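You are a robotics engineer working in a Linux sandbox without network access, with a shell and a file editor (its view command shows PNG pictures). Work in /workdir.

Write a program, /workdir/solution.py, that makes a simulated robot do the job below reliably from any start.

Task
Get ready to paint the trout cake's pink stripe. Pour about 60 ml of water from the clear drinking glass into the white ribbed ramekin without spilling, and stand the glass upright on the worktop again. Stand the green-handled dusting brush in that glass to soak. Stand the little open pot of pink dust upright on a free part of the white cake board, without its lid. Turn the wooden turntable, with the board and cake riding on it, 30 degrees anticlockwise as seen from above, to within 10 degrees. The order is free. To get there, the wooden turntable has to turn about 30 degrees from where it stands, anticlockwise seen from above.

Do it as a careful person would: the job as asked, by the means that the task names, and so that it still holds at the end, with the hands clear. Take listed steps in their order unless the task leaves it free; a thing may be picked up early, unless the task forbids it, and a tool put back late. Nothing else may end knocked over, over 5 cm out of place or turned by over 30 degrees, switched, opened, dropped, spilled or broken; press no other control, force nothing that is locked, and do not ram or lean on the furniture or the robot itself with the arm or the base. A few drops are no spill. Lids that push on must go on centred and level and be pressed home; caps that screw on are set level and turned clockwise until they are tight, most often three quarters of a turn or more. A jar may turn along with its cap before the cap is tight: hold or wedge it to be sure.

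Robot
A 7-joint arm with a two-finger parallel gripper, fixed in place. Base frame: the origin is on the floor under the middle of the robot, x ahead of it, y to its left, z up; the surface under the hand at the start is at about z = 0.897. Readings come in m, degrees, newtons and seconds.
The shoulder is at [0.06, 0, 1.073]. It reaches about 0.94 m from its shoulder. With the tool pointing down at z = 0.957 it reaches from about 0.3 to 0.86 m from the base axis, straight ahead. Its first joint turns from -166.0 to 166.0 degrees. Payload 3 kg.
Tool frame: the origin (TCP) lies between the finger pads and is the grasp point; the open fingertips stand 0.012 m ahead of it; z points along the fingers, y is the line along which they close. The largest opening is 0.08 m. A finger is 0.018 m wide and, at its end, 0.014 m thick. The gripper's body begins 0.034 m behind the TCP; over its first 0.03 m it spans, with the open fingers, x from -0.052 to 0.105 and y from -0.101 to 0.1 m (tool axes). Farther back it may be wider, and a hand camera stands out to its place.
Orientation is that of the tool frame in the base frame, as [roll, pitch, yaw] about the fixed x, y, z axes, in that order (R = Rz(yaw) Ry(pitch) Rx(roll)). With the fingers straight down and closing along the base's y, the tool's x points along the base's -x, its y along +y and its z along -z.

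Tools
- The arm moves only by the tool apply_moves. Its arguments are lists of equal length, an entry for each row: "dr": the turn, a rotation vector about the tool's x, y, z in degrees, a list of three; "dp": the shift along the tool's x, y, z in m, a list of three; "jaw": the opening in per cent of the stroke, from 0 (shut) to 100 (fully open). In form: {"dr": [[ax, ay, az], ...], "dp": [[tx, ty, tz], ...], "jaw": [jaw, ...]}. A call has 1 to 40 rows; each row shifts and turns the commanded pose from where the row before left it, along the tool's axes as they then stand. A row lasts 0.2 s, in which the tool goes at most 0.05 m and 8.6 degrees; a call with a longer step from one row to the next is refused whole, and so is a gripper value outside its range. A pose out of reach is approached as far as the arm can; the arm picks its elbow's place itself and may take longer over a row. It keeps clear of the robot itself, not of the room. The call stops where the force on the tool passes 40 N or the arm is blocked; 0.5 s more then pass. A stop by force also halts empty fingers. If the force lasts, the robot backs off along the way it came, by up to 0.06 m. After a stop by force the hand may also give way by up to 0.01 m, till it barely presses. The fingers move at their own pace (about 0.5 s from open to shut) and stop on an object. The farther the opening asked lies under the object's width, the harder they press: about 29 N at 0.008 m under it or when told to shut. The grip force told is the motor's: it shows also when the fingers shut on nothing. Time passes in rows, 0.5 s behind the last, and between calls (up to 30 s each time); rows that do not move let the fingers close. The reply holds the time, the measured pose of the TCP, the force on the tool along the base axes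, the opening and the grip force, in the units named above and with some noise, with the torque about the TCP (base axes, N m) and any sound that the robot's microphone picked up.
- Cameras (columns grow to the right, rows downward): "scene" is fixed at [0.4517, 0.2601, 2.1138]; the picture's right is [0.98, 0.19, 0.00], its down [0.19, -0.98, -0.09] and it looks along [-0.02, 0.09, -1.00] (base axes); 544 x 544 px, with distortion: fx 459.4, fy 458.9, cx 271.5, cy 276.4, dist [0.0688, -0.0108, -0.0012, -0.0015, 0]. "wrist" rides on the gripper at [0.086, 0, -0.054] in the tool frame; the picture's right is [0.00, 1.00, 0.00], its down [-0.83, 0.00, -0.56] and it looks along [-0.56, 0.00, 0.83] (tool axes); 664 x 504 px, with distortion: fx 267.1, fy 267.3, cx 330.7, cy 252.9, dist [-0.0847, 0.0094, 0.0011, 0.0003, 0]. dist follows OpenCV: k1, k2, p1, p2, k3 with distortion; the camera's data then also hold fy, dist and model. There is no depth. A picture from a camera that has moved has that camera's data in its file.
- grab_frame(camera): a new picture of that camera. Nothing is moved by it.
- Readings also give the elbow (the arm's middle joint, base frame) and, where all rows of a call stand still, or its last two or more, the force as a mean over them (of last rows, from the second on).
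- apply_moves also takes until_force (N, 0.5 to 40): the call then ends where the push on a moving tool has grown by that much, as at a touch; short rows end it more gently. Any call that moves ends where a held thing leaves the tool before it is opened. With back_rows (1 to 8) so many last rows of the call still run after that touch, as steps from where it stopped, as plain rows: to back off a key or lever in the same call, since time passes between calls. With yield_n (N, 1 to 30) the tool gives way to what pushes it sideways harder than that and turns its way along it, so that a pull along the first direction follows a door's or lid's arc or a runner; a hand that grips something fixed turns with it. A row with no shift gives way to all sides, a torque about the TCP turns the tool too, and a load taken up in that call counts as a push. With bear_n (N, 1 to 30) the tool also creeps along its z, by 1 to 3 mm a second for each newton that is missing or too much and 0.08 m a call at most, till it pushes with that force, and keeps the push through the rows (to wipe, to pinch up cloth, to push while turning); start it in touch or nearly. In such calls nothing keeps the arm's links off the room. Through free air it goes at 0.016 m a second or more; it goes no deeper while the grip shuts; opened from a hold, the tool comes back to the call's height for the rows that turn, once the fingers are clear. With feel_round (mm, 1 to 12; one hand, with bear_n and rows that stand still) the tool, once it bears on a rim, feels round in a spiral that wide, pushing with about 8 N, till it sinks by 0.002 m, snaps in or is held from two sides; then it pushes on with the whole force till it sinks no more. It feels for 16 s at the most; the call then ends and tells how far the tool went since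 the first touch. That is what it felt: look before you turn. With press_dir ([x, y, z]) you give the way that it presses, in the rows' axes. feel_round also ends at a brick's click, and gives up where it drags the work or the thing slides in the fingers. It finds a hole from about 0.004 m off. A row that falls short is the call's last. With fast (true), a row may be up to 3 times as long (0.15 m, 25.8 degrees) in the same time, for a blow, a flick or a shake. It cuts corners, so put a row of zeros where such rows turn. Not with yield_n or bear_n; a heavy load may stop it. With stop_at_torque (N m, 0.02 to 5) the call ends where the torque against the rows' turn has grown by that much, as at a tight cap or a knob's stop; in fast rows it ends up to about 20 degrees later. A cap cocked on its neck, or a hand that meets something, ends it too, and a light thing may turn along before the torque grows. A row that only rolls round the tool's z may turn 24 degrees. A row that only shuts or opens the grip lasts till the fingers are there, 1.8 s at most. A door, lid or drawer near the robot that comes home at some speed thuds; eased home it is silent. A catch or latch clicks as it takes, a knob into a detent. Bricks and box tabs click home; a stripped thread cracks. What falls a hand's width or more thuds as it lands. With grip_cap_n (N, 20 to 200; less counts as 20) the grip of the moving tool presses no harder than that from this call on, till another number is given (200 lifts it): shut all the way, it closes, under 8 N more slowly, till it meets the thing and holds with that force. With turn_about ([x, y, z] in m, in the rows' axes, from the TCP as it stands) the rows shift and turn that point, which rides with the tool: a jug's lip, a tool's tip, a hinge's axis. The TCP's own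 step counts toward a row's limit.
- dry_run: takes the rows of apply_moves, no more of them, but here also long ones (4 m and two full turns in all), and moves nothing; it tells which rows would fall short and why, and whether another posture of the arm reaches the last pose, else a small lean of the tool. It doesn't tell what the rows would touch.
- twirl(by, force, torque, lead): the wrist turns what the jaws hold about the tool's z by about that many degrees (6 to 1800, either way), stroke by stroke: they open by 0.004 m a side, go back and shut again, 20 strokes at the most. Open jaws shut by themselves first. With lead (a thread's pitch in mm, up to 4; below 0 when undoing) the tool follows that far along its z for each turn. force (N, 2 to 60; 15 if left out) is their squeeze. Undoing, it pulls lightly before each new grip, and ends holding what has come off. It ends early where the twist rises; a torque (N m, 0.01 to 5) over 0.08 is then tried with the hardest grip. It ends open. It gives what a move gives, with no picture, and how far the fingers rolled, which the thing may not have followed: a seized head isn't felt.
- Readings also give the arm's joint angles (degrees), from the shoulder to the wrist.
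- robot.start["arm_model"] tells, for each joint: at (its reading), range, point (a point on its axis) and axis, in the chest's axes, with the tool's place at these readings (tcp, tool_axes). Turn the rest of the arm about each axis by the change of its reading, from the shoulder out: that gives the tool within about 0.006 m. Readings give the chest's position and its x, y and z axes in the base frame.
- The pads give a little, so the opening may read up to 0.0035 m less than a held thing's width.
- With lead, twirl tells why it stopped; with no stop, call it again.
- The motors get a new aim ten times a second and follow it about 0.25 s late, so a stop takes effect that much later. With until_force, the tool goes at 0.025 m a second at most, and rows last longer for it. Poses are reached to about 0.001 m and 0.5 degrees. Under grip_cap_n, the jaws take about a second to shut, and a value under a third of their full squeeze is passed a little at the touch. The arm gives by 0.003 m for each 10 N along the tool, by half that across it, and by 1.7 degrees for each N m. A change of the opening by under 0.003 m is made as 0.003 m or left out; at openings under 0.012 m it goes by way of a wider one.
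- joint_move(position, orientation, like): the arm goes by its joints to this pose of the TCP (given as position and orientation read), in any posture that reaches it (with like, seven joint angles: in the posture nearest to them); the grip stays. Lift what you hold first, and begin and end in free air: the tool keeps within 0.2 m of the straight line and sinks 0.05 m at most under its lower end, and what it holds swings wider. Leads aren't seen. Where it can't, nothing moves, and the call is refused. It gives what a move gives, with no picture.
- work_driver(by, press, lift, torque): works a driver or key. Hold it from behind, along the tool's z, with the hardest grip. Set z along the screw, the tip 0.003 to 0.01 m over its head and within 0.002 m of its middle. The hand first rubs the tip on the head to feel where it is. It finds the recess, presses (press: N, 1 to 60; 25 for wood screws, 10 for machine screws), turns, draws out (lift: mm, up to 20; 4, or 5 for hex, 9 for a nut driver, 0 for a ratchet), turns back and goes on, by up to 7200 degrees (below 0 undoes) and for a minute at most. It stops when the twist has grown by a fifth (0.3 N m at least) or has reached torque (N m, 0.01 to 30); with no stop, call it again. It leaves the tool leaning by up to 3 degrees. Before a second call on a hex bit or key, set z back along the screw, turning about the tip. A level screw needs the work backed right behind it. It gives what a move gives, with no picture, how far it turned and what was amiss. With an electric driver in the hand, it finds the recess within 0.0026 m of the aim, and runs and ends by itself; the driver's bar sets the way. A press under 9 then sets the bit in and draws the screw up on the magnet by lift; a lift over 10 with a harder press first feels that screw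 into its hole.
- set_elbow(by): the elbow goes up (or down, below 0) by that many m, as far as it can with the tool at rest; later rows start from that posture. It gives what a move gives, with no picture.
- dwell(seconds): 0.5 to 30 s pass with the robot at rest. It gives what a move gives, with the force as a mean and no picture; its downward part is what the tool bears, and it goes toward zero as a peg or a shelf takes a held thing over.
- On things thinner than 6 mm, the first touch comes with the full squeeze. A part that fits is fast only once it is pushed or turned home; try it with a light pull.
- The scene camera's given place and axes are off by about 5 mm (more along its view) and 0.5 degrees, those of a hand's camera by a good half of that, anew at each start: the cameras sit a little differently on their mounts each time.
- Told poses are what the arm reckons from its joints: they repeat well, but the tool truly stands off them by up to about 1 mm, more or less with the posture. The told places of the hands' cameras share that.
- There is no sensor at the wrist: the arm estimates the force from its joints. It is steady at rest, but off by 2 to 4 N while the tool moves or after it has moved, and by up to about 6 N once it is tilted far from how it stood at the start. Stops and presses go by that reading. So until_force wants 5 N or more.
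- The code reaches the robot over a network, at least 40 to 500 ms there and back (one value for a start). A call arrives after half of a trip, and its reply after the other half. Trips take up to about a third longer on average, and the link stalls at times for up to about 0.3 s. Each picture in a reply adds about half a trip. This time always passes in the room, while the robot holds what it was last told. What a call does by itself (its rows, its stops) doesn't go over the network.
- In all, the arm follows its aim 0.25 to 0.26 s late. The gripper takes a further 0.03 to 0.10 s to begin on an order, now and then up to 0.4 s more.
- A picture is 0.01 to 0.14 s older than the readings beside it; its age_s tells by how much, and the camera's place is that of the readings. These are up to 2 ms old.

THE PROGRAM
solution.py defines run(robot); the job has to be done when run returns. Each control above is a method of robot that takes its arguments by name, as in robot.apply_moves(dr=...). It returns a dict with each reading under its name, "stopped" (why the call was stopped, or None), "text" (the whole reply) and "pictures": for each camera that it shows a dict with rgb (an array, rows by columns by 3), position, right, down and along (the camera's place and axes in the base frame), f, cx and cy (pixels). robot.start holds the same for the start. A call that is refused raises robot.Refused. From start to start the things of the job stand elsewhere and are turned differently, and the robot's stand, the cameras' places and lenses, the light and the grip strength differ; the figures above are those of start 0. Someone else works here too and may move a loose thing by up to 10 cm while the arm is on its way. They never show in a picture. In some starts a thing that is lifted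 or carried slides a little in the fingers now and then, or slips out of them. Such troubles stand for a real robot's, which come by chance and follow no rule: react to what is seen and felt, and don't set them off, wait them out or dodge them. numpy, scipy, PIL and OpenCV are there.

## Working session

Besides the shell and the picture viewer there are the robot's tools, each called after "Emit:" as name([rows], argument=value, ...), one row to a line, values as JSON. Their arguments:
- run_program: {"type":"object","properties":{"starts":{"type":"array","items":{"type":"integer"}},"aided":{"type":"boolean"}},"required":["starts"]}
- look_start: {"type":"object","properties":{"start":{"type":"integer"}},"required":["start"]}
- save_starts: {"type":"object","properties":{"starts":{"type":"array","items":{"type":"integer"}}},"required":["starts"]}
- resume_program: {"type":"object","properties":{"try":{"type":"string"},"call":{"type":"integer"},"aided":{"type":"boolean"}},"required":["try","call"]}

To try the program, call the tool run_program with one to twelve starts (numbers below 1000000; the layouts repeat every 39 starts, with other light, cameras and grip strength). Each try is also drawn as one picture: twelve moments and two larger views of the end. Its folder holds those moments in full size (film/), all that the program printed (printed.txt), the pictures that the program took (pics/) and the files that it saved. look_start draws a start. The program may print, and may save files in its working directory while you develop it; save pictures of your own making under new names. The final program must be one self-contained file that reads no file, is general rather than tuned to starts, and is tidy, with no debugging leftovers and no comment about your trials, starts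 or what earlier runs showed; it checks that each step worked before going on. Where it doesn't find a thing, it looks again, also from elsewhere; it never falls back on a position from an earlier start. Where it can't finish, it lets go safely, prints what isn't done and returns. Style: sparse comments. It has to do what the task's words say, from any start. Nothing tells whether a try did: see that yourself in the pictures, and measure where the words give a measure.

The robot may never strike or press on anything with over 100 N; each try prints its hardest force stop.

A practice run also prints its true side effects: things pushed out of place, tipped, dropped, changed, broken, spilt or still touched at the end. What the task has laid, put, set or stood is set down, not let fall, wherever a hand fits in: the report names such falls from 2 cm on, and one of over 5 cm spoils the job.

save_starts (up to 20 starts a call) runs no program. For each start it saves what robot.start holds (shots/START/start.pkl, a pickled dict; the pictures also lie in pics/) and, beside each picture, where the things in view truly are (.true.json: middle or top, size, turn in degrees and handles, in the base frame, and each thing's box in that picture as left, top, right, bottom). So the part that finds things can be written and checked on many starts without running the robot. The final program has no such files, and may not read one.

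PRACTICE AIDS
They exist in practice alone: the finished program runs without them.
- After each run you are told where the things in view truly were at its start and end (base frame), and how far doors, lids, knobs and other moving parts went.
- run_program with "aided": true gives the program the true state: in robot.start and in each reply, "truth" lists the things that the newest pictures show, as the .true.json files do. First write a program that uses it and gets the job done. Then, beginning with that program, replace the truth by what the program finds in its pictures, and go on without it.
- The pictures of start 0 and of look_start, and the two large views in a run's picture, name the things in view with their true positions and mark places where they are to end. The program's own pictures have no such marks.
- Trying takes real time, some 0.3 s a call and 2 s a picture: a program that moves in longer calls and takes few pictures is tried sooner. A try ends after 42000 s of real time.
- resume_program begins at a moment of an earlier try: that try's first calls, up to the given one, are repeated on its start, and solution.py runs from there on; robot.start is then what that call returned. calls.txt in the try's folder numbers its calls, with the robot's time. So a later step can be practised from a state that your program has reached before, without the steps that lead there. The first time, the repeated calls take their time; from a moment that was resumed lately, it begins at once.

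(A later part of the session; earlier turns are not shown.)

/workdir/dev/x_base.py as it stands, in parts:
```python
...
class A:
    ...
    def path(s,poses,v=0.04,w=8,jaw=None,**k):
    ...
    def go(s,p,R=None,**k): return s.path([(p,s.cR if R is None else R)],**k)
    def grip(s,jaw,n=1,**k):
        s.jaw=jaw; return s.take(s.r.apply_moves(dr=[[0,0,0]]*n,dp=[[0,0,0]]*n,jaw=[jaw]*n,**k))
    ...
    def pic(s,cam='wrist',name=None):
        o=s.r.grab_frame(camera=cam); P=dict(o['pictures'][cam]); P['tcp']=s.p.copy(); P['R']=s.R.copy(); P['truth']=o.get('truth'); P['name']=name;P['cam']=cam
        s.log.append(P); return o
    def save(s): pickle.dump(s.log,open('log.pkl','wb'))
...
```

Emit:
run_program(starts=[0], aided=true)

```text
start 0: the program ran to its end; ended at 52 s after 31 calls; force stops 0; side effects: spilled 37 ml or g; something was spilt; picture: runs/006_start0/film.png
truly, at the start (base frame, m): water glass middle [0.47, 0.127, 0.934], turned -100.0 degrees; ramekin middle [0.708, 0.073, 0.919], turned 86.0 degrees; dusting brush middle [0.328, 0.26, 0.903], turned 3.0 degrees; pink dust pot middle [0.335, -0.161, 0.911], turned 155.0 degrees; cake board middle [0.576, 0.53, 0.938], turned 116.0 degrees; wooden turntable middle [0.528, 0.55, 0.923], turned to -0.0 degrees (shut 0.0, open 360.0); green pot lid middle [0.481, 0.41, 0.947], turned 111.0 degrees; green dust pot middle [0.531, 0.378, 0.959], turned 32.0 degrees; blue dust pot middle [0.569, 0.292, 0.959], turned 58.0 degrees; blue pot lid middle [0.595, 0.34, 0.947], turned 111.0 degrees
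truly, at the end (base frame, m): water glass middle [0.471, 0.127, 0.934], turned -101.0 degrees; ramekin middle [0.708, 0.073, 0.919], turned 86.0 degrees; dusting brush middle [0.328, 0.26, 0.903], turned 3.0 degrees; pink dust pot middle [0.335, -0.161, 0.911], turned 155.0 degrees; cake board middle [0.576, 0.53, 0.938], turned 116.0 degrees; wooden turntable middle [0.528, 0.55, 0.923], turned to -0.0 degrees (shut 0.0, open 360.0); flat brush middle [0.42, 0.022, 0.9], turned -83.0 degrees; blue dust pot middle [0.569, 0.292, 0.959], turned 58.0 degrees; blue pot lid middle [0.595, 0.34, 0.947], turned 111.0 degrees; green dust pot middle [0.531, 0.378, 0.959], turned 32.0 degrees; mixing dish middle [0.495, -0.11, 0.904], turned 91.0 degrees; green pot lid middle [0.481, 0.41, 0.947], turned 111.0 degrees; work sheet middle [0.44, -0.126, 0.897], its own corners [[0.6, -0.314, 0.897], [0.568, 0.085, 0.897], [0.279, 0.062, 0.897], [0.311, -0.337, 0.897]], 100% lying open; trout cake middle [0.564, 0.528, 0.984], turned 116.0 degrees; trout print middle [0.77, -0.198, 0.897], its own corners [[0.924, -0.284, 0.897], [0.892, -0.07, 0.897], [0.616, -0.112, 0.897], [0.649, -0.325, 0.897]], 100% lying open
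truly, parts that move: wooden turntable turns from 0 (shut) to 360 (open) degrees: -0 at the start, -0 to -0 on the way, -0 at the end
jm err mm [-0.1 -0.5 -0.2] [ 37.7 -25.  -17.3 128.3  -7.4  75.8   6.4] 1.7 None
jm err mm [-0.2  0.  -0.1] [-67.6 -49.9  57.4 129.7  54.7  98.6  46.5] 5.7 None
jm err mm [ 0.   0.2 -0.4] [  39.8  -12.3  -21.5  131.4   -5.2   60.4 -175.9] 11.8 None
err mm [-0.1 -0.3  0.2] deg 0.15 [  39.3  -11.5  -21.7  140.    -5.5   51.  -175.8] [-0.5, -1.4, 0.2] 0.08
jm err mm [-0.2 -0.1  0.1] [  27.3  -38.1  -12.3  161.5  -17.2   21.7 -167.9] 14.7 None
err mm [ 0.  -0.4  0.5] deg 0.10 [  22.1  -24.9  -10.5  167.5  -22.5    2.4 -163.9] [-2.1, -0.6, -0.2] 0.08
err mm [0.3 0.2 0.5] deg 0.22 [   4.1  -11.9    6.8  168.8  -22.9  -12.7 -162.1] [-0.1, -0.4, 1.3] 0.08
0.0665 29.4
err mm [-0.2 -0.  -0.4] deg 0.22 [  27.2  -31.9  -14.8  165.2  -23.9   12.  -163.1] [-1.7, 0.4, -3.1] 0.0665
err mm [ 0.  -0.8 -0.9] deg 0.16 [  -1.     7.4   -3.3  126.2  -42.9   18.3 -119.5] [-3.7, -0.8, -1.9] 0.0665
err mm [ 0.6 -0.8  0.4] deg 0.31 [  -1.4    7.4   -2.9  126.1  -42.1   18.4 -120.5] [-1.3, -1.4, -1.6] 0.0663
err mm [ 0.1 -0.4  0.4] deg 0.21 [  26.4  -32.   -13.9  165.3  -22.4   11.7 -164.4] [-0.2, -0.7, -2.5] 0.0661
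err mm [ 0.6 -0.3  0.2] deg 0.13 [   5.2  -12.9    4.5  168.5  -27.   -11.7 -159.3] [-2.5, 0.0, -0.4] 0.0661
STOP stopped in row 10: the force on the tool changed by as much as was asked; the commanded pose now lies on the row's line, as far along as the tool got
err mm [-0.5 -0.7  0.3] deg 0.42 [  24.7  -25.   -14.9  167.2  -29.4    2.7 -159.1] [-1.4, 0.6, -0.5] 0.08
err mm [-0.9 -0.2 -0.1] deg 0.46 [  44.6  -12.3  -27.1  140.5   -6.9   50.4 -175. ] [-1.8, -1.5, 0.5] 0.08
```

```bash
cd /workdir/dev && cat > p1_geom.py <<'E'
"""Gets ready to paint the trout cake: turntable, pink dust, water and brush."""
import warnings

import cv2
import numpy as np
from scipy import ndimage
from scipy.optimize import brentq, least_squares
from scipy.spatial.transform import Rotation

Z = np.array([0.0, 0.0, 1.0])

# Sizes of the things, in metres; heights count from the worktop.
BOARD_HALF, BOARD_TOP, CAKE_TOP = np.array([0.254, 0.189]), 0.048, 0.130
WOOD_R, WOOD_TOP = 0.207, 0.036
GLASS_R, GLASS_FOOT_R, GLASS_H, GLASS_RING_R = 0.034, 0.027, 0.0755, 0.0332
RAMEKIN_R, RAMEKIN_INNER_R, RAMEKIN_H = 0.045, 0.039, 0.046
POT_R, POT_H = 0.0145, 0.028
BRUSH_LENGTH, BRUSH_AXIS_H = 0.205, 0.006
FINGERTIP, STROKE = 0.012, 0.08


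class Failed(Exception):
    pass


# ---------------------------------------------------------------- geometry

def unit(v):
    v = np.asarray(v, float)
    return v / np.linalg.norm(v, axis=-1, keepdims=True)


def rot(axis, degrees):
    return Rotation.from_rotvec(unit(axis) * np.radians(degrees)).as_matrix()


def heading(degrees):
    a = np.radians(degrees)
    return np.stack([np.cos(a), np.sin(a), np.zeros_like(a)], -1)


def azimuth(v):
    return float(np.degrees(np.arctan2(v[1], v[0])))


def wrap(degrees, period=360):
    return (degrees + period / 2) % period - period / 2


def apart(a, b):
    return float(np.hypot(a[0] - b[0], a[1] - b[1]))


def at_height(p, z):
    return np.array([p[0], p[1], z])


def angle_between(a, b):
    return float(np.degrees(np.arccos(np.clip(unit(a) @ unit(b), -1, 1))))


def tool(camera_azimuth, lean=0.0):
    """Fingers down with the camera's side toward an azimuth, then leaning so that this side rises."""
    h, c, s = heading(camera_azimuth), np.cos(np.radians(lean)), np.sin(np.radians(lean))
    x, z = c * h + s * Z, s * h - c * Z
    return np.column_stack([x, np.cross(z, x), z])


def circle(radius, n=72):
    return radius * heading(np.arange(n) * 360.0 / n)


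E
cat > p2_view.py <<'E'
# ---------------------------------------------------------------- cameras

class View:
    """A picture with its camera; hand is the tool's pose for the camera that rides on it."""

    def __init__(self, picture, hand=None, opening=STROKE):
        self.rgb = np.ascontiguousarray(picture["rgb"], dtype=np.uint8)
        self.focal = np.array([picture["f"], picture.get("fy", picture["f"])])
        self.centre = np.array([picture["cx"], picture["cy"]])
        self.dist = np.array(picture.get("dist", np.zeros(5)), float)
        self.told_position = np.array(picture["position"], float)
        self.told_axes = Rotation.from_matrix(
            np.column_stack([picture["right"], picture["down"], picture["along"]])).as_matrix()
        self.hand = hand
        self.correct(np.zeros(6))
        self.clear = np.ones(self.rgb.shape[:2], np.uint8)
        if hand is not None:
            self.mask_hand(opening)

    def correct(self, mount):
        self.position = self.told_position + self.told_axes @ mount[:3]
        self.axes = self.told_axes @ Rotation.from_rotvec(mount[3:]).as_matrix()

    def mask_hand(self, opening):
        p, R = self.hand
        parts = [[(0.024, y + dy, z) for dy in (0, 0.02) for z in (-0.033, -0.06)]
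                 for y in np.arange(-0.1, 0.09, 0.02)]
        for side in (-1, 1):
            for outline in ([(0, 0.012), (0.014, 0.012), (0, -0.011), (0.014, -0.011)],
                            [(0.005, -0.008), (0.015, -0.008), (0.01, -0.036), (0.027, -0.036), (0.027, -0.022)]):
                parts.append([(x, side * (opening / 2 + y), z) for x in (-0.011, 0.011) for y, z in outline])
        for part in parts:
            self.hide(p + np.array(part) @ R.T)
        self.clear = cv2.erode(self.clear, np.ones((25, 25), np.uint8))

    def hide(self, points):
        cv2.fillConvexPoly(self.clear, cv2.convexHull(self.project(points).astype(np.int32)), 0)

    def project(self, points):
        c = (np.asarray(points, float) - self.position) @ self.axes
        depth = np.maximum(c[..., 2], 1e-3)
        x, y = np.clip(c[..., 0] / depth, -4, 4), np.clip(c[..., 1] / depth, -4, 4)
        k1, k2, p1, p2, k3 = self.dist
        r = np.minimum(x * x + y * y, 3.5)
        gain = 1 + r * (k1 + r * (k2 + r * k3))
        bent = [x * gain + 2 * p1 * x * y + p2 * (r + 2 * x * x), y * gain + p1 * (r + 2 * y * y) + 2 * p2 * x * y]
        return np.stack(bent, -1) * self.focal + self.centre

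    def own_rays(self, pixels):
        K = np.array([[self.focal[0], 0, self.centre[0]], [0, self.focal[1], self.centre[1]], [0, 0, 1]])
        flat = cv2.undistortPointsIter(np.array(pixels, float).reshape(-1, 1, 2), K, self.dist, None, None,
                                       (cv2.TERM_CRITERIA_COUNT, 30, 0))[:, 0]
        return unit(np.column_stack([flat, np.ones(len(flat))]))

    def slide_to(self, point, z):
        """Where the line of sight through a point meets the height z."""
        ray = np.asarray(point) - self.position
        return self.position + ray * (z - self.position[2]) / ray[..., 2:]

    def sample(self, points):
        """Colours at a 2-D array of points, and which of them are in sight."""
        px = self.project(points).astype(np.float32)
        colour = cv2.remap(self.rgb.astype(np.float32), px, None, cv2.INTER_LINEAR, borderMode=cv2.BORDER_REPLICATE)
        return colour, cv2.remap(self.clear, px, None, cv2.INTER_NEAREST) > 0


class Grid:
    """A level square of points: columns run along the base's x, rows along its y."""

    def __init__(self, centre, half, step):
        self.step = step
        self.corner = np.asarray(centre, float) - [half, half, 0]
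        cells = np.arange(int(round(2 * half / step)) + 1)
        self.points = self.point(np.stack(np.meshgrid(cells, cells), -1))

    def point(self, cell):
        cell = np.asarray(cell, float)
        return self.corner + np.concatenate([cell, np.zeros_like(cell[..., :1])], -1) * self.step

    def cell(self, point):
        return (np.asarray(point) - self.corner)[..., :2] / self.step


def worktop_features(view, z):
    grid = Grid(view.slide_to(view.position + unit(view.axes[:, 2] - Z), z), 0.36, 0.001)
    colour, seen = view.sample(grid.points)
    grey = np.clip(colour.mean(-1), 0, 255).astype(np.uint8)
    mask = cv2.erode(seen.astype(np.uint8), np.ones((15, 15), np.uint8))
    keys, marks = cv2.SIFT_create(3000, contrastThreshold=0.006, enable_precise_upscale=True).detectAndCompute(grey, mask)
    return grid.point(np.reshape([k.pt for k in keys], (-1, 2))), marks


def calibrate(views, z_guess):
    """The hand camera's error on its mount and the worktop's height, from marks seen in several views."""
    features = [worktop_features(v, z_guess) for v in views]
    pairs = []
    for i, (points_a, marks_a) in enumerate(features):
        for j, (points_b, marks_b) in enumerate(features[:i]):
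            if min(len(points_a), len(points_b)) < 10:
                continue
            found = [(m.queryIdx, m.trainIdx) for m, n in cv2.BFMatcher().knnMatch(marks_a, marks_b, k=2)
                     if m.distance < 0.8 * n.distance and apart(points_a[m.queryIdx], points_b[m.trainIdx]) < 0.05]
            if len(found) >= 8:
                a, b = np.array(found).T
                pairs.append((views[i], views[i].own_rays(views[i].project(points_a[a])),
                              views[j], views[j].own_rays(views[j].project(points_b[b]))))
    if len(pairs) < 3:
        return None

    def meet(mount):
        for view in views:
            view.correct(mount)
        misses, heights = [], []
        for one, rays_a, other, rays_b in pairs:
            a, b, base = rays_a @ one.axes.T, rays_b @ other.axes.T, other.position - one.position
            n = np.cross(a, b)
            size = np.linalg.norm(n, axis=1) + 1e-9
            reach = np.sum(np.cross(base, b) * n, 1) / size ** 2
            spread = np.hypot(np.linalg.norm(np.cross(base, a), axis=1), np.linalg.norm(np.cross(base, b), axis=1))
            misses.append(n @ base / spread * one.focal[0])
            heights.append(np.where(size > 0.2, one.position[2] + reach * a[:, 2], np.nan))
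        return np.concatenate(misses), np.concatenate(heights)

    usual = np.array([0.004] * 3 + [0.007] * 3)
    mount = np.zeros(6)
    for scale in (3.0, 0.5):
        mount = least_squares(lambda m: np.concatenate([meet(m)[0], 0.3 * m / usual]), mount,
                              loss="cauchy", f_scale=scale, x_scale=usual).x
    misses, heights = meet(mount)
    heights = heights[(np.abs(misses) < 1) & (np.abs(heights - z_guess) < 0.03)]
    if len(heights) < 30:
        return None
    z = np.median(heights)
    z = float(np.median(heights[np.abs(heights - z) <= 0.004]))
    print("DBG calib", len(misses), len(heights), np.median(np.abs(misses)).round(2), (mount[:3] * 1000).round(1), np.degrees(mount[3:]).round(2), round(z, 4))
    return mount, z


E
cat > t_cal.py <<'E'
exec(open('p1_geom.py').read()+open('p2_view.py').read())
import pickle,time
def load(run):
    L=pickle.load(open(f'/workdir/runs/{run}/log.pkl','rb'))
    return [View(P,(P['tcp'],P['R'])) for P in L if P['cam']=='wrist']
if __name__=='__main__':
    V=load('006_start0')
    for idx in ([0,1,2],[0,1,2,4],[0,1,2,3,4,5],[0,2,4]):
        t=time.time(); calibrate([V[i] for i in idx],0.9); print(time.time()-t)
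    V=load('003_start8')
    for idx in ([0,2,4],[0,1,2,4,5],[0,1,2,3,4,5,6]):
        t=time.time(); calibrate([V[i] for i in idx],0.9); print(time.time()-t)
    cv2.imwrite('/workdir/pics/a.png',(V[0].rgb*(0.5+0.5*V[0].clear[...,None]))[...,::-1])
E
python3 t_cal.py
```

```text
DBG calib 1599 1489 0.13 [ 3.4 -0.1 -3.3] [-0.11  0.15 -0.05] 0.8993
1.0126347541809082
DBG calib 3507 2789 0.16 [ 4.3 -0.3 -1.8] [ 0.01 -0.13  0.42] 0.8973
1.1324052810668945
DBG calib 7990 5454 0.15 [ 4.  -0.9 -1.5] [-0.06 -0.07  0.38] 0.8969
2.296889305114746
DBG calib 1512 1363 0.07 [ 4.5 -1.  -1.1] [-0.04 -0.11  0.23] 0.8971
0.9313435554504395
DBG calib 719 358 0.15 [ 0.9  2.1 -2. ] [0.19 0.25 0.08] 0.9004
0.8044688701629639
DBG calib 1973 1279 0.21 [ 0.2  1.8 -1.6] [0.16 0.32 0.19] 0.9005
1.60345458984375
DBG calib 4254 2175 0.21 [-0.   1.7 -1.8] [0.13 0.36 0.16] 0.9005
2.7608871459960938[ WARN:0@11.223] global loadsave.cpp:1063 imwrite_ Unsupported depth image for selected encoder is fallbacked to CV_8U.
```

```bash
cd /workdir/dev && cat > t_glass.py <<'E'
from t_cal import *
from scipy.optimize import minimize
V=load('006_start0')
m,z=calibrate(V[2:7],0.9)
for v in V: v.correct(m)
def rimscore(v,c,r):
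    pts=c+np.stack([circle(r+d,180) for d in (-0.002,0,0.002)])
    col,seen=v.sample(pts); g=np.log(col.mean(-1)+10)
    s=np.clip(np.minimum(g[0],g[2])-g[1],-0.1,1)*0.5+0.25*np.clip(g[0]+g[2]-2*g[1],-0.2,2)
    return s[seen.all(0)].mean()
def fit(f,x0,sc):
    best=None
    rng=np.random.default_rng(0)
    for i in range(15):
        x=x0+rng.normal(size=len(x0))*sc
        r=minimize(f,x,method='Nelder-Mead',options=dict(initial_simplex=np.vstack([x,x+np.eye(len(x))*sc]),xatol=1e-5,fatol=1e-5))
        if best is None or r.fun<best.fun: best=r
    return best.x,-best.fun
x,s=fit(lambda x:-np.mean([rimscore(v,x[:3],x[3]) for v in V[:7]]),np.array([0.47,0.127,0.972,0.033]),0.001)
print('rim',x.round(4),s,x[2]-z)
c=x[:3]
def edge(v,c,r):
    pts=c+np.stack([circle(r+d,180) for d in (-0.0012,-0.0005,0.0005,0.0012)])
    col,seen=v.sample(pts); b=np.log(col[...,2]+10)-np.log(col[...,0]+10)
    return np.clip(b[0]+b[1]-b[2]-b[3],-0.2,0.4)[seen.all(0)].mean()
x,s=fit(lambda x:-np.mean([edge(v,c-Z*x[0],x[1]) for v in V[:7]]),np.array([0.02,0.03]),0.002); print('water',x.round(4),s)
x2,s=fit(lambda x:-np.mean([rimscore(v,x[:3],x[3]) for v in V[-2:]]),np.array([0.47,0.127,0.972,0.033]),0.001); print('rim',x2.round(4))
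x,s=fit(lambda x:-np.mean([edge(v,x2[:3]-Z*x[0],x[1]) for v in V[-2:]]),np.array([0.035,0.028]),0.002); print('water',x.round(4),s)
out=[]
for i in (3,5,6,7,10,12):
    v=V[i]; cc=c+(Z*0.1 if i in (7,10) else 0); p=v.project(cc-Z*0.02).astype(int)
    im=cv2.getRectSubPix(v.rgb,(240,240),(float(p[0]),float(p[1])))
    out.append(cv2.resize(im,None,fx=2.7,fy=2.7,interpolation=cv2.INTER_CUBIC))
cv2.imwrite('/workdir/pics/a.png',np.vstack([np.hstack(out[:3]),np.hstack(out[3:])])[...,::-1])
E
python3 t_glass.py
```

```text
DBG calib 5460 3234 0.1 [-0.1 -1.1 -1.1] [-0.03 -0.04  0.32] 0.897
rim [0.4692 0.1312 0.9716 0.0328] 0.47322922945022583 0.0746461501212009
water [0.0237 0.0304] 0.1116110235452652
rim [0.47   0.1312 0.9721 0.0328]
water [0.0384 0.0294] 0.14414605498313904
```

View /workdir/pics/a.png

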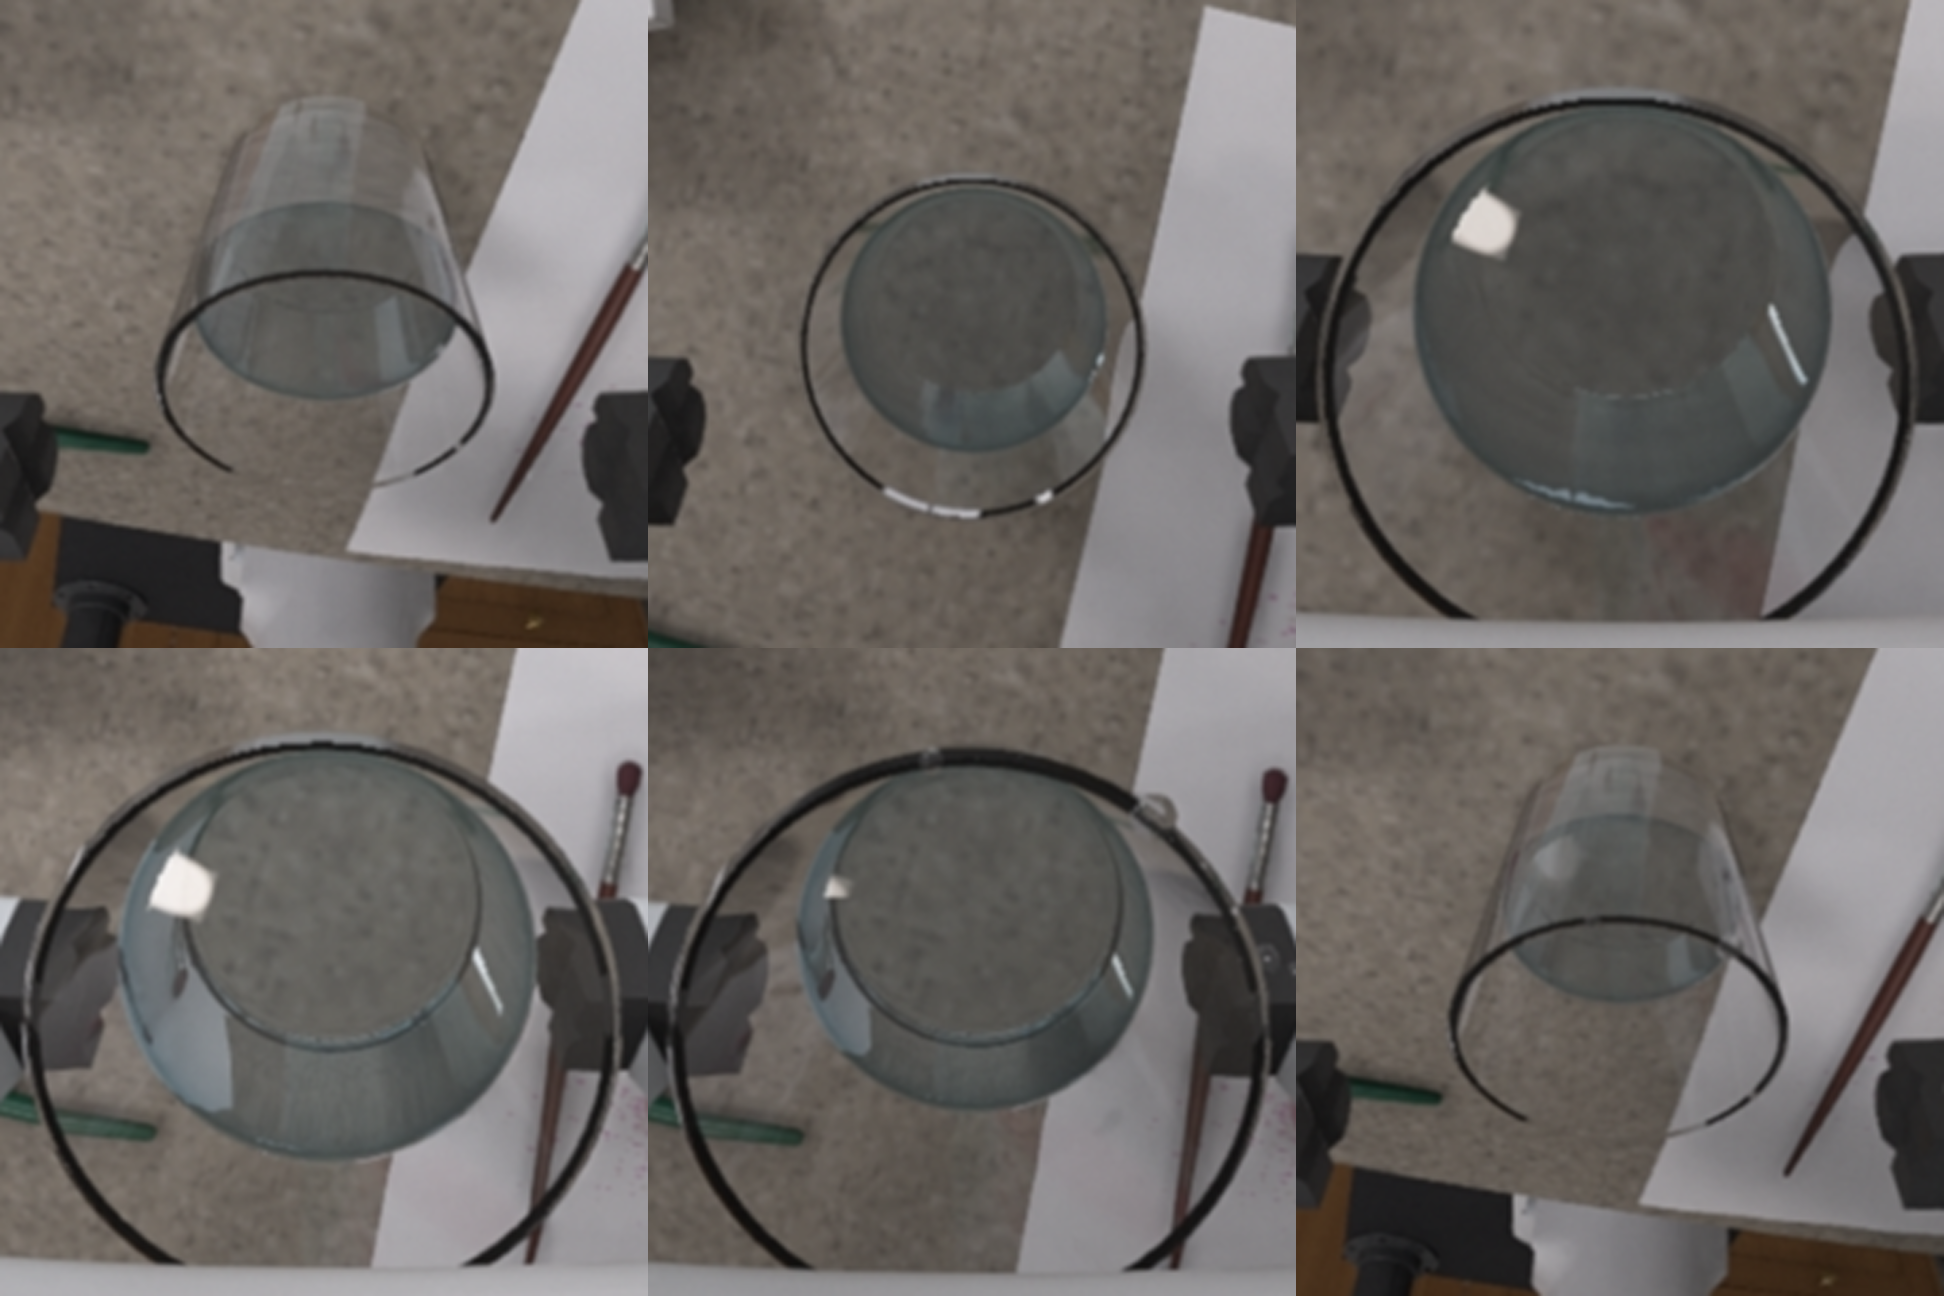

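```bash
cd /workdir && cat runs/006_start0/calls.txt | tr '\n' ';'; cat > dev/e5.py <<'E'
def run(robot):
    a=A(robot); a.jaw=0
    zt=0.8965
    g=np.array([0.47,0.127,zt+0.0755]); k=np.array([0.708,0.073,zt+0.046])
    az=np.degrees(np.arctan2(g[1],g[0]-0.06))
    R=tool(az,35)
    tcp=g-Z*0.016-heading(az)*0.002
    phi=40
    k=k+[0,-0.15,0]
    azk=np.degrees(np.arctan2(k[1],k[0]-0.06))
    chi=azk-60
    def pose(th,h,back=0.012):
        d=heading(chi)
        G=rot(np.cross(Z,d),th)@rot(Z,chi+phi-az)
        lip0=g+heading(az-phi)*0.034
        lip=k-d*back+Z*h
        return lip+G@(tcp-lip0),G@R
    hh=lambda th:min(0.1,max(0.045,0.03+0.034/np.tan(np.radians(th+6))))
    ths=list(np.linspace(0,END,23))[1:]+[END]*HOLD+list(np.linspace(END-3,0,12))
    a.path([pose(t,hh(t)) for t in ths]); a.grip(0,5); o=a.pic(name='after')
    a.go(tcp+Z*0.1,R,v=0.015,w=3); a.pic(name='after')
    a.go(tcp+Z*0.005,v=0.01)
    o=a.go(tcp-Z*0.005,v=0.001,until_force=5)
    a.grip(100,3)
    a.go(tcp+Z*0.06,v=0.02); a.pic(name='end')
    a.go(g+Z*0.04+heading(az)*0.03,tool(az,0)); a.pic(name='end')
    a.save()
E
(cat dev/x_base.py; echo "END=68;HOLD=4"; cat dev/e5.py) > solution.py
```

```text
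1 1.7 s joint_move;2 1.8 s grab_frame;3 5.7 s joint_move;4 5.8 s grab_frame;5 11.8 s joint_move;6 11.9 s grab_frame;7 13.0 s apply_moves;8 13.1 s grab_frame;9 14.7 s joint_move;10 14.8 s grab_frame;11 16.1 s apply_moves;12 16.2 s grab_frame;13 18.2 s apply_moves;14 18.4 s grab_frame;15 19.8 s apply_moves;16 22.6 s apply_moves;17 22.8 s grab_frame;18 27.3 s apply_moves;19 27.4 s grab_frame;20 35.4 s apply_moves;21 37.0 s apply_moves;22 37.1 s grab_frame;23 41.6 s apply_moves;24 41.7 s grab_frame;25 44.4 s apply_moves;26 47.0 s apply_moves;27 48.4 s apply_moves;28 49.6 s apply_moves;29 49.7 s grab_frame;30 51.3 s apply_moves;31 51.5 s grab_frame;
```

Emit:
resume_program(try="006_start0", call=19, aided=true)

```text
start 0: the program ran to its end; ended at 52 s after 12 calls; force stops 0; side effects: spilled 69 ml or g; spilled 6 ml, which were soaked up; something was spilt; picture: runs/007_start0/film.png
truly, at the start (base frame, m): water glass middle [0.47, 0.127, 0.934], turned -100.0 degrees; ramekin middle [0.708, 0.073, 0.919], turned 86.0 degrees; dusting brush middle [0.328, 0.26, 0.903], turned 3.0 degrees; pink dust pot middle [0.335, -0.161, 0.911], turned 155.0 degrees; cake board middle [0.576, 0.53, 0.938], turned 116.0 degrees; wooden turntable middle [0.528, 0.55, 0.923], turned to -0.0 degrees (shut 0.0, open 360.0); green pot lid middle [0.481, 0.41, 0.947], turned 111.0 degrees; green dust pot middle [0.531, 0.378, 0.959], turned 32.0 degrees; blue dust pot middle [0.569, 0.292, 0.959], turned 58.0 degrees; blue pot lid middle [0.595, 0.34, 0.947], turned 111.0 degrees
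truly, at the end (base frame, m): water glass middle [0.47, 0.127, 0.934], turned -100.0 degrees; ramekin middle [0.708, 0.073, 0.919], turned 86.0 degrees; dusting brush middle [0.328, 0.26, 0.903], turned 3.0 degrees; pink dust pot middle [0.335, -0.161, 0.911], turned 155.0 degrees; cake board middle [0.576, 0.53, 0.938], turned 116.0 degrees; wooden turntable middle [0.528, 0.55, 0.923], turned to -0.0 degrees (shut 0.0, open 360.0); flat brush middle [0.42, 0.022, 0.9], turned -83.0 degrees; blue dust pot middle [0.569, 0.292, 0.959], turned 58.0 degrees; blue pot lid middle [0.595, 0.34, 0.947], turned 111.0 degrees; green dust pot middle [0.531, 0.378, 0.959], turned 32.0 degrees; mixing dish middle [0.495, -0.11, 0.904], turned 91.0 degrees; green pot lid middle [0.481, 0.41, 0.947], turned 111.0 degrees; work sheet middle [0.44, -0.126, 0.897], its own corners [[0.6, -0.314, 0.897], [0.568, 0.085, 0.897], [0.279, 0.062, 0.897], [0.311, -0.337, 0.897]], 100% lying open; trout cake middle [0.564, 0.528, 0.984], turned 116.0 degrees; trout print middle [0.77, -0.198, 0.897], its own corners [[0.924, -0.284, 0.897], [0.892, -0.07, 0.897], [0.616, -0.112, 0.897], [0.649, -0.325, 0.897]], 100% lying open
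truly, parts that move: wooden turntable turns from 0 (shut) to 360 (open) degrees: -0 at the start, -0 to -0 on the way, -0 at the end
err mm [0.  0.5 0.6] deg 0.09 [  -1.1    7.3   -3.1  126.3  -42.9   18.3 -119.5] [-1.4, 0.1, -1.2] 0.0661
err mm [-0.5  0.4 -0.1] deg 0.21 [  26.6  -32.   -14.2  165.5  -23.1   11.5 -163.9] [-0.7, -0.7, -1.6] 0.0661
err mm [ 0.4  0.8 -0.1] deg 0.26 [   4.3  -12.7    5.5  168.5  -27.1  -12.1 -159. ] [-0.5, 0.9, -1.3] 0.0661
STOP stopped in row 11: the force on the tool changed by as much as was asked; the commanded pose now lies on the row's line, as far along as the tool got
err mm [-0.5  0.9 -0.7] deg 0.09 [  24.3  -24.8  -14.5  167.   -30.9    2.6 -157.7] [-1.0, 0.6, -1.4] 0.08
err mm [ 0.4  0.5 -0.2] deg 0.38 [  45.3  -12.   -27.6  139.9   -7.4   51.  -174.1] [-1.0, -2.0, -0.1] 0.08
```

```bash
cd /workdir; (cat dev/x_base.py; echo "END=95;HOLD=25"; cat dev/e5.py) > solution.py
```

```text
(no output)
```

Emit:
resume_program(try="006_start0", call=19, aided=true)

```text
start 0: the program ran to its end; ended at 59 s after 13 calls; force stops 0; side effects: spilled 102 ml or g; spilled 7 ml, which were soaked up; something was spilt; picture: runs/008_start0/film.png
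truly, at the start (base frame, m): water glass middle [0.47, 0.127, 0.934], turned -100.0 degrees; ramekin middle [0.708, 0.073, 0.919], turned 86.0 degrees; dusting brush middle [0.328, 0.26, 0.903], turned 3.0 degrees; pink dust pot middle [0.335, -0.161, 0.911], turned 155.0 degrees; cake board middle [0.576, 0.53, 0.938], turned 116.0 degrees; wooden turntable middle [0.528, 0.55, 0.923], turned to -0.0 degrees (shut 0.0, open 360.0); green pot lid middle [0.481, 0.41, 0.947], turned 111.0 degrees; green dust pot middle [0.531, 0.378, 0.959], turned 32.0 degrees; blue dust pot middle [0.569, 0.292, 0.959], turned 58.0 degrees; blue pot lid middle [0.595, 0.34, 0.947], turned 111.0 degrees
truly, at the end (base frame, m): water glass middle [0.47, 0.127, 0.934], turned -100.0 degrees; ramekin middle [0.708, 0.073, 0.919], turned 86.0 degrees; dusting brush middle [0.328, 0.26, 0.903], turned 3.0 degrees; pink dust pot middle [0.335, -0.161, 0.911], turned 155.0 degrees; cake board middle [0.576, 0.53, 0.938], turned 116.0 degrees; wooden turntable middle [0.528, 0.55, 0.923], turned to -0.0 degrees (shut 0.0, open 360.0); flat brush middle [0.42, 0.022, 0.9], turned -83.0 degrees; blue dust pot middle [0.569, 0.292, 0.959], turned 58.0 degrees; blue pot lid middle [0.595, 0.34, 0.947], turned 111.0 degrees; green dust pot middle [0.531, 0.378, 0.959], turned 32.0 degrees; mixing dish middle [0.495, -0.11, 0.904], turned 91.0 degrees; green pot lid middle [0.481, 0.41, 0.947], turned 111.0 degrees; work sheet middle [0.44, -0.126, 0.897], its own corners [[0.6, -0.314, 0.897], [0.568, 0.085, 0.897], [0.279, 0.062, 0.897], [0.311, -0.337, 0.897]], 100% lying open; trout cake middle [0.564, 0.528, 0.984], turned 116.0 degrees; trout print middle [0.77, -0.198, 0.897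], its own corners [[0.924, -0.284, 0.897], [0.892, -0.07, 0.897], [0.616, -0.112, 0.897], [0.649, -0.325, 0.897]], 100% lying open
truly, parts that move: wooden turntable turns from 0 (shut) to 360 (open) degrees: -0 at the start, -0 to -0 on the way, -0 at the end
err mm [-0.3  0.7  0.7] deg 0.13 [  -1.4    7.2   -2.8  126.3  -43.3   18.2 -119.2] [-1.9, -0.6, -0.6] 0.0661
err mm [-0.7  0.1  0.3] deg 0.19 [  26.5  -32.1  -13.8  165.4  -22.3   11.7 -164.5] [-0.8, -0.1, -1.7] 0.0661
err mm [0.2 0.7 0.4] deg 0.17 [   5.4  -12.9    4.6  168.5  -26.6  -11.7 -159.4] [-1.5, -0.6, -0.7] 0.0661
STOP stopped in row 10: the force on the tool changed by as much as was asked; the commanded pose now lies on the row's line, as far along as the tool got
err mm [-0.1 -0.1 -0.1] deg 0.00 [  24.3  -24.8  -14.3  167.1  -29.4    2.7 -159. ] [-1.0, -0.1, -0.9] 0.08
err mm [-0.3  0.1  0. ] deg 0.18 [  44.1  -12.   -26.4  140.    -7.    51.1 -174.6] [-2.1, -0.9, -0.2] 0.08
```

```bash
cd /workdir/dev && cat > t_glass2.py <<'E'
src=open('t_glass.py').read().split('out=[]')[0].replace('V[2:7],0.9','V[:7],0.9')
exec(src)
for run in ('007_start0',):
    W=load(run)
    for v in W: v.correct(m)
    x2,s=fit(lambda x:-np.mean([rimscore(v,x[:3],x[3]) for v in W[-2:]]),np.array([0.47,0.127,0.972,0.033]),0.001); print('rim',x2.round(4))
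    x,s=fit(lambda x:-np.mean([edge(v,x2[:3]-Z*x[0],x[1]) for v in W[-2:]]),np.array([0.05,0.028]),0.002); print('water',x.round(4),s)
# floor ring in hand
v=V[7]
x2,s=fit(lambda x:-rimscore(v,x[:3],0.0328),np.array([0.47,0.127,1.072]),0.001); print('rim',x2.round(4))
for d0 in (0.062,0.068,0.074):
    x,s=fit(lambda x:-rimscore(v,x2-Z*x[0],x[1]),np.array([d0,0.027]),0.001); print('floor',x.round(4),s)
def kept(th,D,r0=0.0320,k=0.068,head=0):
    d=np.linspace(0,D,200); r=r0-k*d
    x=r0-(d+head/np.cos(np.radians(th)))/np.tan(np.radians(th)); u=np.clip(x/r,-1,1)
    return np.trapezoid(r*r*(np.arccos(u)-u*np.sqrt(1-u*u)),d)*1e6
def vol(d0,D,r0=0.032,k=0.068):
    d=np.linspace(d0,D,100); return np.trapezoid(np.pi*(r0-k*d)**2,d)*1e6
for D in (0.063,0.065,0.067):
    print(D,[round(vol(d,D),1) for d in (0.0237,0.0384,0.051)],[[round(kept(t,D,head=h),1) for t in (55,62,68)] for h in (0,0.002,0.004)])
E
python3 t_glass2.py
python3 - <<'E'
import pickle
for r in ('006','007','008'):
    for P in pickle.load(open(f'/workdir/runs/{r}_start0/log.pkl','rb')):
        if P['name'] in('after','full'): print(r,P['name'],[(t['centre'],t['tilt']) for t in P['truth'] if t['name']=='water glass'])
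E
```

```text
DBG calib 10421 7095 0.14 [ 3.9 -0.8 -1.6] [-0.06 -0.06  0.36] 0.8969
rim [0.4702 0.1274 0.9722 0.0328] 0.5756614804267883 0.07531071143489598
water [0.0237 0.0304] 0.13505831360816956
rim [0.4708 0.1274 0.9723 0.0329]
water [0.0384 0.0294] 0.14307428896427155
rim [0.4703 0.1274 0.9722 0.033 ]
water [0.0521 0.0283] 0.1280665546655655
rim [0.4701 0.1272 1.0713]
floor [0.056 0.029] 0.19388659298419952
floor [0.056 0.029] 0.19394446909427643
floor [0.056 0.029] 0.19399848580360413
0.063 [np.float64(104.3), np.float64(63.0), np.float64(29.8)] [[np.float64(53.5), np.float64(35.6), np.float64(22.8)], [np.float64(61.2), np.float64(42.4), np.float64(28.8)], [np.float64(69.2), np.float64(49.7), np.float64(35.2)]]
0.065 [np.float64(109.1), np.float64(67.8), np.float64(34.6)] [[np.float64(57.2), np.float64(38.2), np.float64(24.5)], [np.float64(65.2), np.float64(45.3), np.float64(30.7)], [np.float64(73.4), np.float64(52.8), np.float64(37.4)]]
0.067 [np.float64(113.8), np.float64(72.6), np.float64(39.4)] [[np.float64(61.1), np.float64(40.9), np.float64(26.3)], [np.float64(69.3), np.float64(48.3), np.float64(32.8)], [np.float64(77.7), np.float64(56.0), np.float64(39.7)]]
006 full [([0.47, 0.127, 1.033], 0)]
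006 full [([0.69, -0.037, 1.003], 0)]
006 after [([0.691, -0.037, 1.004], 0)]
006 after [([0.47, 0.127, 1.034], 1)]
007 after [([0.69, -0.035, 1.005], 0)]
007 after [([0.47, 0.127, 1.034], 1)]
008 after [([0.689, -0.035, 1.006], 1)]
008 after [([0.47, 0.127, 1.034], 1)]
```

```bash
cd /workdir && cat > dev/e6.py <<'E'
def run(robot):
    a=A(robot); a.jaw=0
    zt=0.8965
    g=np.array([0.47,0.127,zt+0.0755]); k=np.array([0.708,0.073,zt+0.046])
    az=np.degrees(np.arctan2(g[1],g[0]-0.06))
    R=tool(az,35)
    tcp=g-Z*0.016-heading(az)*0.002
    azk=np.degrees(np.arctan2(k[1],k[0]-0.06))
    chi=azk-70
    def pose(th,extra=0):
        d=heading(chi)
        G=rot(np.cross(Z,d),th)@rot(Z,chi+PHI-az)
        lip0=g+heading(az-PHI)*0.034
        s=np.interp(th,[40,62],S)
        w=np.radians(th+4)
        h=min(0.0755*np.cos(w)+0.007,(s+0.045)/np.tan(w)+0.007/np.sin(w))
        lip=k+d*s+Z*(h+extra)
        return lip+G@(tcp-lip0),G@R
    look=(k+Z*0.12-heading(azk)*0.1,tool(azk,35))
    a.path([look],v=0.015,w=3); a.grip(0,2); a.pic()
    a.path([pose(0,0.01),pose(10),pose(20)],v=0.015,w=3)
    ths=list(np.linspace(20,END,int((END-20)/RATE*5)+1))[1:]+[END]*HOLD+[END-4,END-11,END-19,END-27,END-34,END-39,END-42]
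    a.path([pose(t) for t in ths],w=8.5); a.grip(0,10)
    a.path([pose(10),pose(0,0.01),look],v=0.015,w=3); a.grip(0,2); a.pic()
    a.save()
E
(cat dev/x_base.py; echo "END=62;HOLD=4;RATE=12;PHI=40;S=[-0.012,-0.012]"; cat dev/e6.py) > solution.py
```

```text
(no output)
```

Emit:
resume_program(try="006_start0", call=19)

```text
start 0: the program ran to its end; ended at 50 s after 9 calls; force stops 0; side effects: water cup is still touched; picture: runs/009_start0/film.png
truly, at the start (base frame, m): water glass middle [0.47, 0.127, 0.934], turned -100.0 degrees; ramekin middle [0.708, 0.073, 0.919], turned 86.0 degrees; dusting brush middle [0.328, 0.26, 0.903], turned 3.0 degrees; pink dust pot middle [0.335, -0.161, 0.911], turned 155.0 degrees; cake board middle [0.576, 0.53, 0.938], turned 116.0 degrees; wooden turntable middle [0.528, 0.55, 0.923], turned to -0.0 degrees (shut 0.0, open 360.0); green pot lid middle [0.481, 0.41, 0.947], turned 111.0 degrees; green dust pot middle [0.531, 0.378, 0.959], turned 32.0 degrees; blue dust pot middle [0.569, 0.292, 0.959], turned 58.0 degrees; blue pot lid middle [0.595, 0.34, 0.947], turned 111.0 degrees
truly, at the end (base frame, m): water glass middle [0.611, 0.061, 1.041], turned -111.0 degrees; ramekin middle [0.708, 0.073, 0.919], turned 86.0 degrees; dusting brush middle [0.328, 0.26, 0.903], turned 3.0 degrees; pink dust pot middle [0.335, -0.161, 0.911], turned 155.0 degrees; cake board middle [0.576, 0.53, 0.938], turned 116.0 degrees; wooden turntable middle [0.528, 0.55, 0.923], turned to -0.0 degrees (shut 0.0, open 360.0); flat brush middle [0.42, 0.022, 0.9], turned -83.0 degrees; blue dust pot middle [0.569, 0.292, 0.959], turned 58.0 degrees; mixing dish middle [0.495, -0.11, 0.904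], turned 91.0 degrees; work sheet middle [0.44, -0.126, 0.897], its own corners [[0.6, -0.314, 0.897], [0.568, 0.085, 0.897], [0.279, 0.062, 0.897], [0.311, -0.337, 0.897]], 100% lying open; blue pot lid middle [0.595, 0.34, 0.947], turned 111.0 degrees; green dust pot middle [0.531, 0.378, 0.959], turned 32.0 degrees; trout print middle [0.77, -0.198, 0.897], its own corners [[0.924, -0.284, 0.897], [0.892, -0.07, 0.897], [0.616, -0.112, 0.897], [0.648, -0.325, 0.897]], 100% lying open; green pot lid middle [0.481, 0.41, 0.947], turned 111.0 degrees
truly, parts that move: wooden turntable turns from 0 (shut) to 360 (open) degrees: -0 at the start, -0 to -0 on the way, -0 at the end
err mm [ 0.1  0.6 -0.1] deg 0.25 [  10.4   -8.8   -4.3  144.2   -3.     9.7 -177.4] [-1.6, -0.2, -1.7] 0.0665
err mm [-0.2  0.9  1.1] deg 0.37 [  -9.6   10.3   20.4  122.8  -11.6   24.7 -133.3] [-1.2, 0.4, -2.9] 0.0665
err mm [0.4 1.5 1.5] deg 0.10 [  -9.3   10.3   20.3  122.5  -11.5   25.1 -133.1] [-1.6, 0.9, -1.0] 0.0663
err mm [-0.1 -0.1  0.7] deg 0.13 [ 6.300e+00 -8.800e+00  1.000e-01  1.443e+02 -3.000e-01  9.400e+00
 -1.797e+02] [-1.9, 0.3, -2.0] 0.0663
```

```bash
cd /workdir; (cat dev/x_base.py; echo "END=62;HOLD=4;RATE=25;PHI=40;S=[-0.012,-0.012]"; cat dev/e6.py) > solution.py
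```

```text
(no output)
```

Emit:
resume_program(try="006_start0", call=19)

```text
start 0: the program ran to its end; ended at 48 s after 9 calls; force stops 0; side effects: water cup is still touched; picture: runs/010_start0/film.png
truly, at the start (base frame, m): water glass middle [0.47, 0.127, 0.934], turned -100.0 degrees; ramekin middle [0.708, 0.073, 0.919], turned 86.0 degrees; dusting brush middle [0.328, 0.26, 0.903], turned 3.0 degrees; pink dust pot middle [0.335, -0.161, 0.911], turned 155.0 degrees; cake board middle [0.576, 0.53, 0.938], turned 116.0 degrees; wooden turntable middle [0.528, 0.55, 0.923], turned to -0.0 degrees (shut 0.0, open 360.0); green pot lid middle [0.481, 0.41, 0.947], turned 111.0 degrees; green dust pot middle [0.531, 0.378, 0.959], turned 32.0 degrees; blue dust pot middle [0.569, 0.292, 0.959], turned 58.0 degrees; blue pot lid middle [0.595, 0.34, 0.947], turned 111.0 degrees
truly, at the end (base frame, m): water glass middle [0.612, 0.062, 1.041], turned -110.0 degrees; ramekin middle [0.708, 0.073, 0.919], turned 86.0 degrees; dusting brush middle [0.328, 0.26, 0.903], turned 3.0 degrees; pink dust pot middle [0.335, -0.161, 0.911], turned 155.0 degrees; cake board middle [0.576, 0.53, 0.938], turned 116.0 degrees; wooden turntable middle [0.528, 0.55, 0.923], turned to -0.0 degrees (shut 0.0, open 360.0); flat brush middle [0.42, 0.022, 0.9], turned -83.0 degrees; blue dust pot middle [0.569, 0.292, 0.959], turned 58.0 degrees; mixing dish middle [0.495, -0.11, 0.904], turned 91.0 degrees; work sheet middle [0.44, -0.126, 0.897], its own corners [[0.6, -0.314, 0.897], [0.568, 0.085, 0.897], [0.279, 0.062, 0.897], [0.311, -0.337, 0.897]], 100% lying open; blue pot lid middle [0.595, 0.34, 0.947], turned 111.0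 degrees; green dust pot middle [0.531, 0.378, 0.959], turned 32.0 degrees; trout print middle [0.77, -0.198, 0.897], its own corners [[0.924, -0.284, 0.897], [0.892, -0.07, 0.897], [0.616, -0.112, 0.897], [0.648, -0.325, 0.897]], 100% lying open; green pot lid middle [0.481, 0.41, 0.947], turned 111.0 degrees
truly, parts that move: wooden turntable turns from 0 (shut) to 360 (open) degrees: -0 at the start, -0 to -0 on the way, -0 at the end
err mm [0.2 0.5 0.6] deg 0.26 [  10.7   -8.8   -4.5  144.3   -2.3    9.3 -178.2] [-1.2, -0.3, -2.7] 0.0665
err mm [0.5 0.8 1. ] deg 0.25 [  -6.    10.2   16.9  122.7  -10.    24.6 -134.4] [-1.2, -0.4, -2.6] 0.0665
err mm [0.9 1.1 1. ] deg 0.07 [  -9.5   10.5   20.4  122.4  -11.5   25.1 -133.1] [-1.7, -1.1, -2.7] 0.0663
err mm [0.7 0.7 0.7] deg 0.39 [   5.3   -8.8    1.   144.2   -1.2    9.5 -178.6] [-1.1, 0.1, -3.3] 0.0663
```

```bash
cd /workdir; (cat dev/x_base.py; echo "END=62;HOLD=4;RATE=18;PHI=40;S=[0.012,-0.005]"; cat dev/e6.py) > solution.py
```

```text
(no output)
```

Emit:
resume_program(try="006_start0", call=19)

```text
start 0: the program ran to its end; ended at 49 s after 9 calls; force stops 0; side effects: water cup is still touched; picture: runs/011_start0/film.png
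truly, at the start (base frame, m): water glass middle [0.47, 0.127, 0.934], turned -100.0 degrees; ramekin middle [0.708, 0.073, 0.919], turned 86.0 degrees; dusting brush middle [0.328, 0.26, 0.903], turned 3.0 degrees; pink dust pot middle [0.335, -0.161, 0.911], turned 155.0 degrees; cake board middle [0.576, 0.53, 0.938], turned 116.0 degrees; wooden turntable middle [0.528, 0.55, 0.923], turned to -0.0 degrees (shut 0.0, open 360.0); green pot lid middle [0.481, 0.41, 0.947], turned 111.0 degrees; green dust pot middle [0.531, 0.378, 0.959], turned 32.0 degrees; blue dust pot middle [0.569, 0.292, 0.959], turned 58.0 degrees; blue pot lid middle [0.595, 0.34, 0.947], turned 111.0 degrees
truly, at the end (base frame, m): water glass middle [0.612, 0.063, 1.042], turned -115.0 degrees; ramekin middle [0.708, 0.073, 0.919], turned 86.0 degrees; dusting brush middle [0.328, 0.26, 0.903], turned 3.0 degrees; pink dust pot middle [0.335, -0.161, 0.911], turned 155.0 degrees; cake board middle [0.576, 0.53, 0.938], turned 116.0 degrees; wooden turntable middle [0.528, 0.55, 0.923], turned to -0.0 degrees (shut 0.0, open 360.0); flat brush middle [0.42, 0.022, 0.9], turned -83.0 degrees; blue dust pot middle [0.569, 0.292, 0.959], turned 58.0 degrees; mixing dish middle [0.495, -0.11, 0.904], turned 91.0 degrees; work sheet middle [0.44, -0.126, 0.897], its own corners [[0.6, -0.314, 0.897], [0.568, 0.085, 0.897], [0.279, 0.062, 0.897], [0.311, -0.337, 0.897]], 100% lying open; blue pot lid middle [0.595, 0.34, 0.947], turned 111.0 degrees; green dust pot middle [0.531, 0.378, 0.959], turned 32.0 degrees; trout print middle [0.77, -0.198, 0.897], its own corners [[0.924, -0.284, 0.897], [0.892, -0.07, 0.897], [0.616, -0.112, 0.897], [0.648, -0.325, 0.897]], 100% lying open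; green pot lid middle [0.481, 0.41, 0.947], turned 111.0 degrees
truly, parts that move: wooden turntable turns from 0 (shut) to 360 (open) degrees: -0 at the start, -0 to -0 on the way, -0 at the end
err mm [ 0.1  0.6 -0.1] deg 0.25 [  10.4   -8.8   -4.3  144.2   -3.     9.7 -177.4] [-1.6, -0.2, -1.7] 0.0665
err mm [0.6 1.4 1.4] deg 0.19 [ -10.3   11.4   19.2  121.1   -9.6   25.2 -137.1] [-0.8, -0.1, -3.0] 0.066
err mm [-0.3  0.3  0.9] deg 0.33 [ -10.3   11.2   19.1  121.4   -9.5   24.8 -137.1] [-2.1, -1.4, -1.4] 0.0658
err mm [-0.4  1.3  1. ] deg 0.43 [   5.5   -8.9    0.9  144.4   -1.9    9.5 -178.1] [-0.9, 0.7, -2.9] 0.0658
```

```bash
cd /workdir; cat > dev/v3.py <<'E'
import pickle,sys,cv2,numpy as np
cols=[]
for r in sys.argv[1:]:
    L=pickle.load(open(f'/workdir/runs/{r}_start0/log.pkl','rb'))
    a,b=L[0]['rgb'],L[-1]['rgb']
    ga,gb=[cv2.cvtColor(x,cv2.COLOR_RGB2GRAY).astype(np.float32) for x in (a,b)]
    mask=np.zeros(ga.shape,np.uint8); mask[:270]=1
    _,H=cv2.findTransformECC(gb,ga,np.eye(3,dtype=np.float32),cv2.MOTION_HOMOGRAPHY,(3,100,1e-6),mask,3)
    a=cv2.warpPerspective(a,H,(664,504),flags=cv2.INTER_LINEAR+cv2.WARP_INVERSE_MAP)
    d=np.clip(128+5*cv2.GaussianBlur(b.astype(float)-a*b.mean()/a.mean(),(0,0),0.8),0,255).astype(np.uint8)
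    cols.append(np.vstack([cv2.resize(x[20:300,170:490],None,fx=2,fy=2) for x in (b,d)]))
cv2.imwrite('/workdir/pics/a.png',np.hstack(cols)[...,::-1])
E
python3 dev/v3.py 009 010 011
```

```text
(no output)
```

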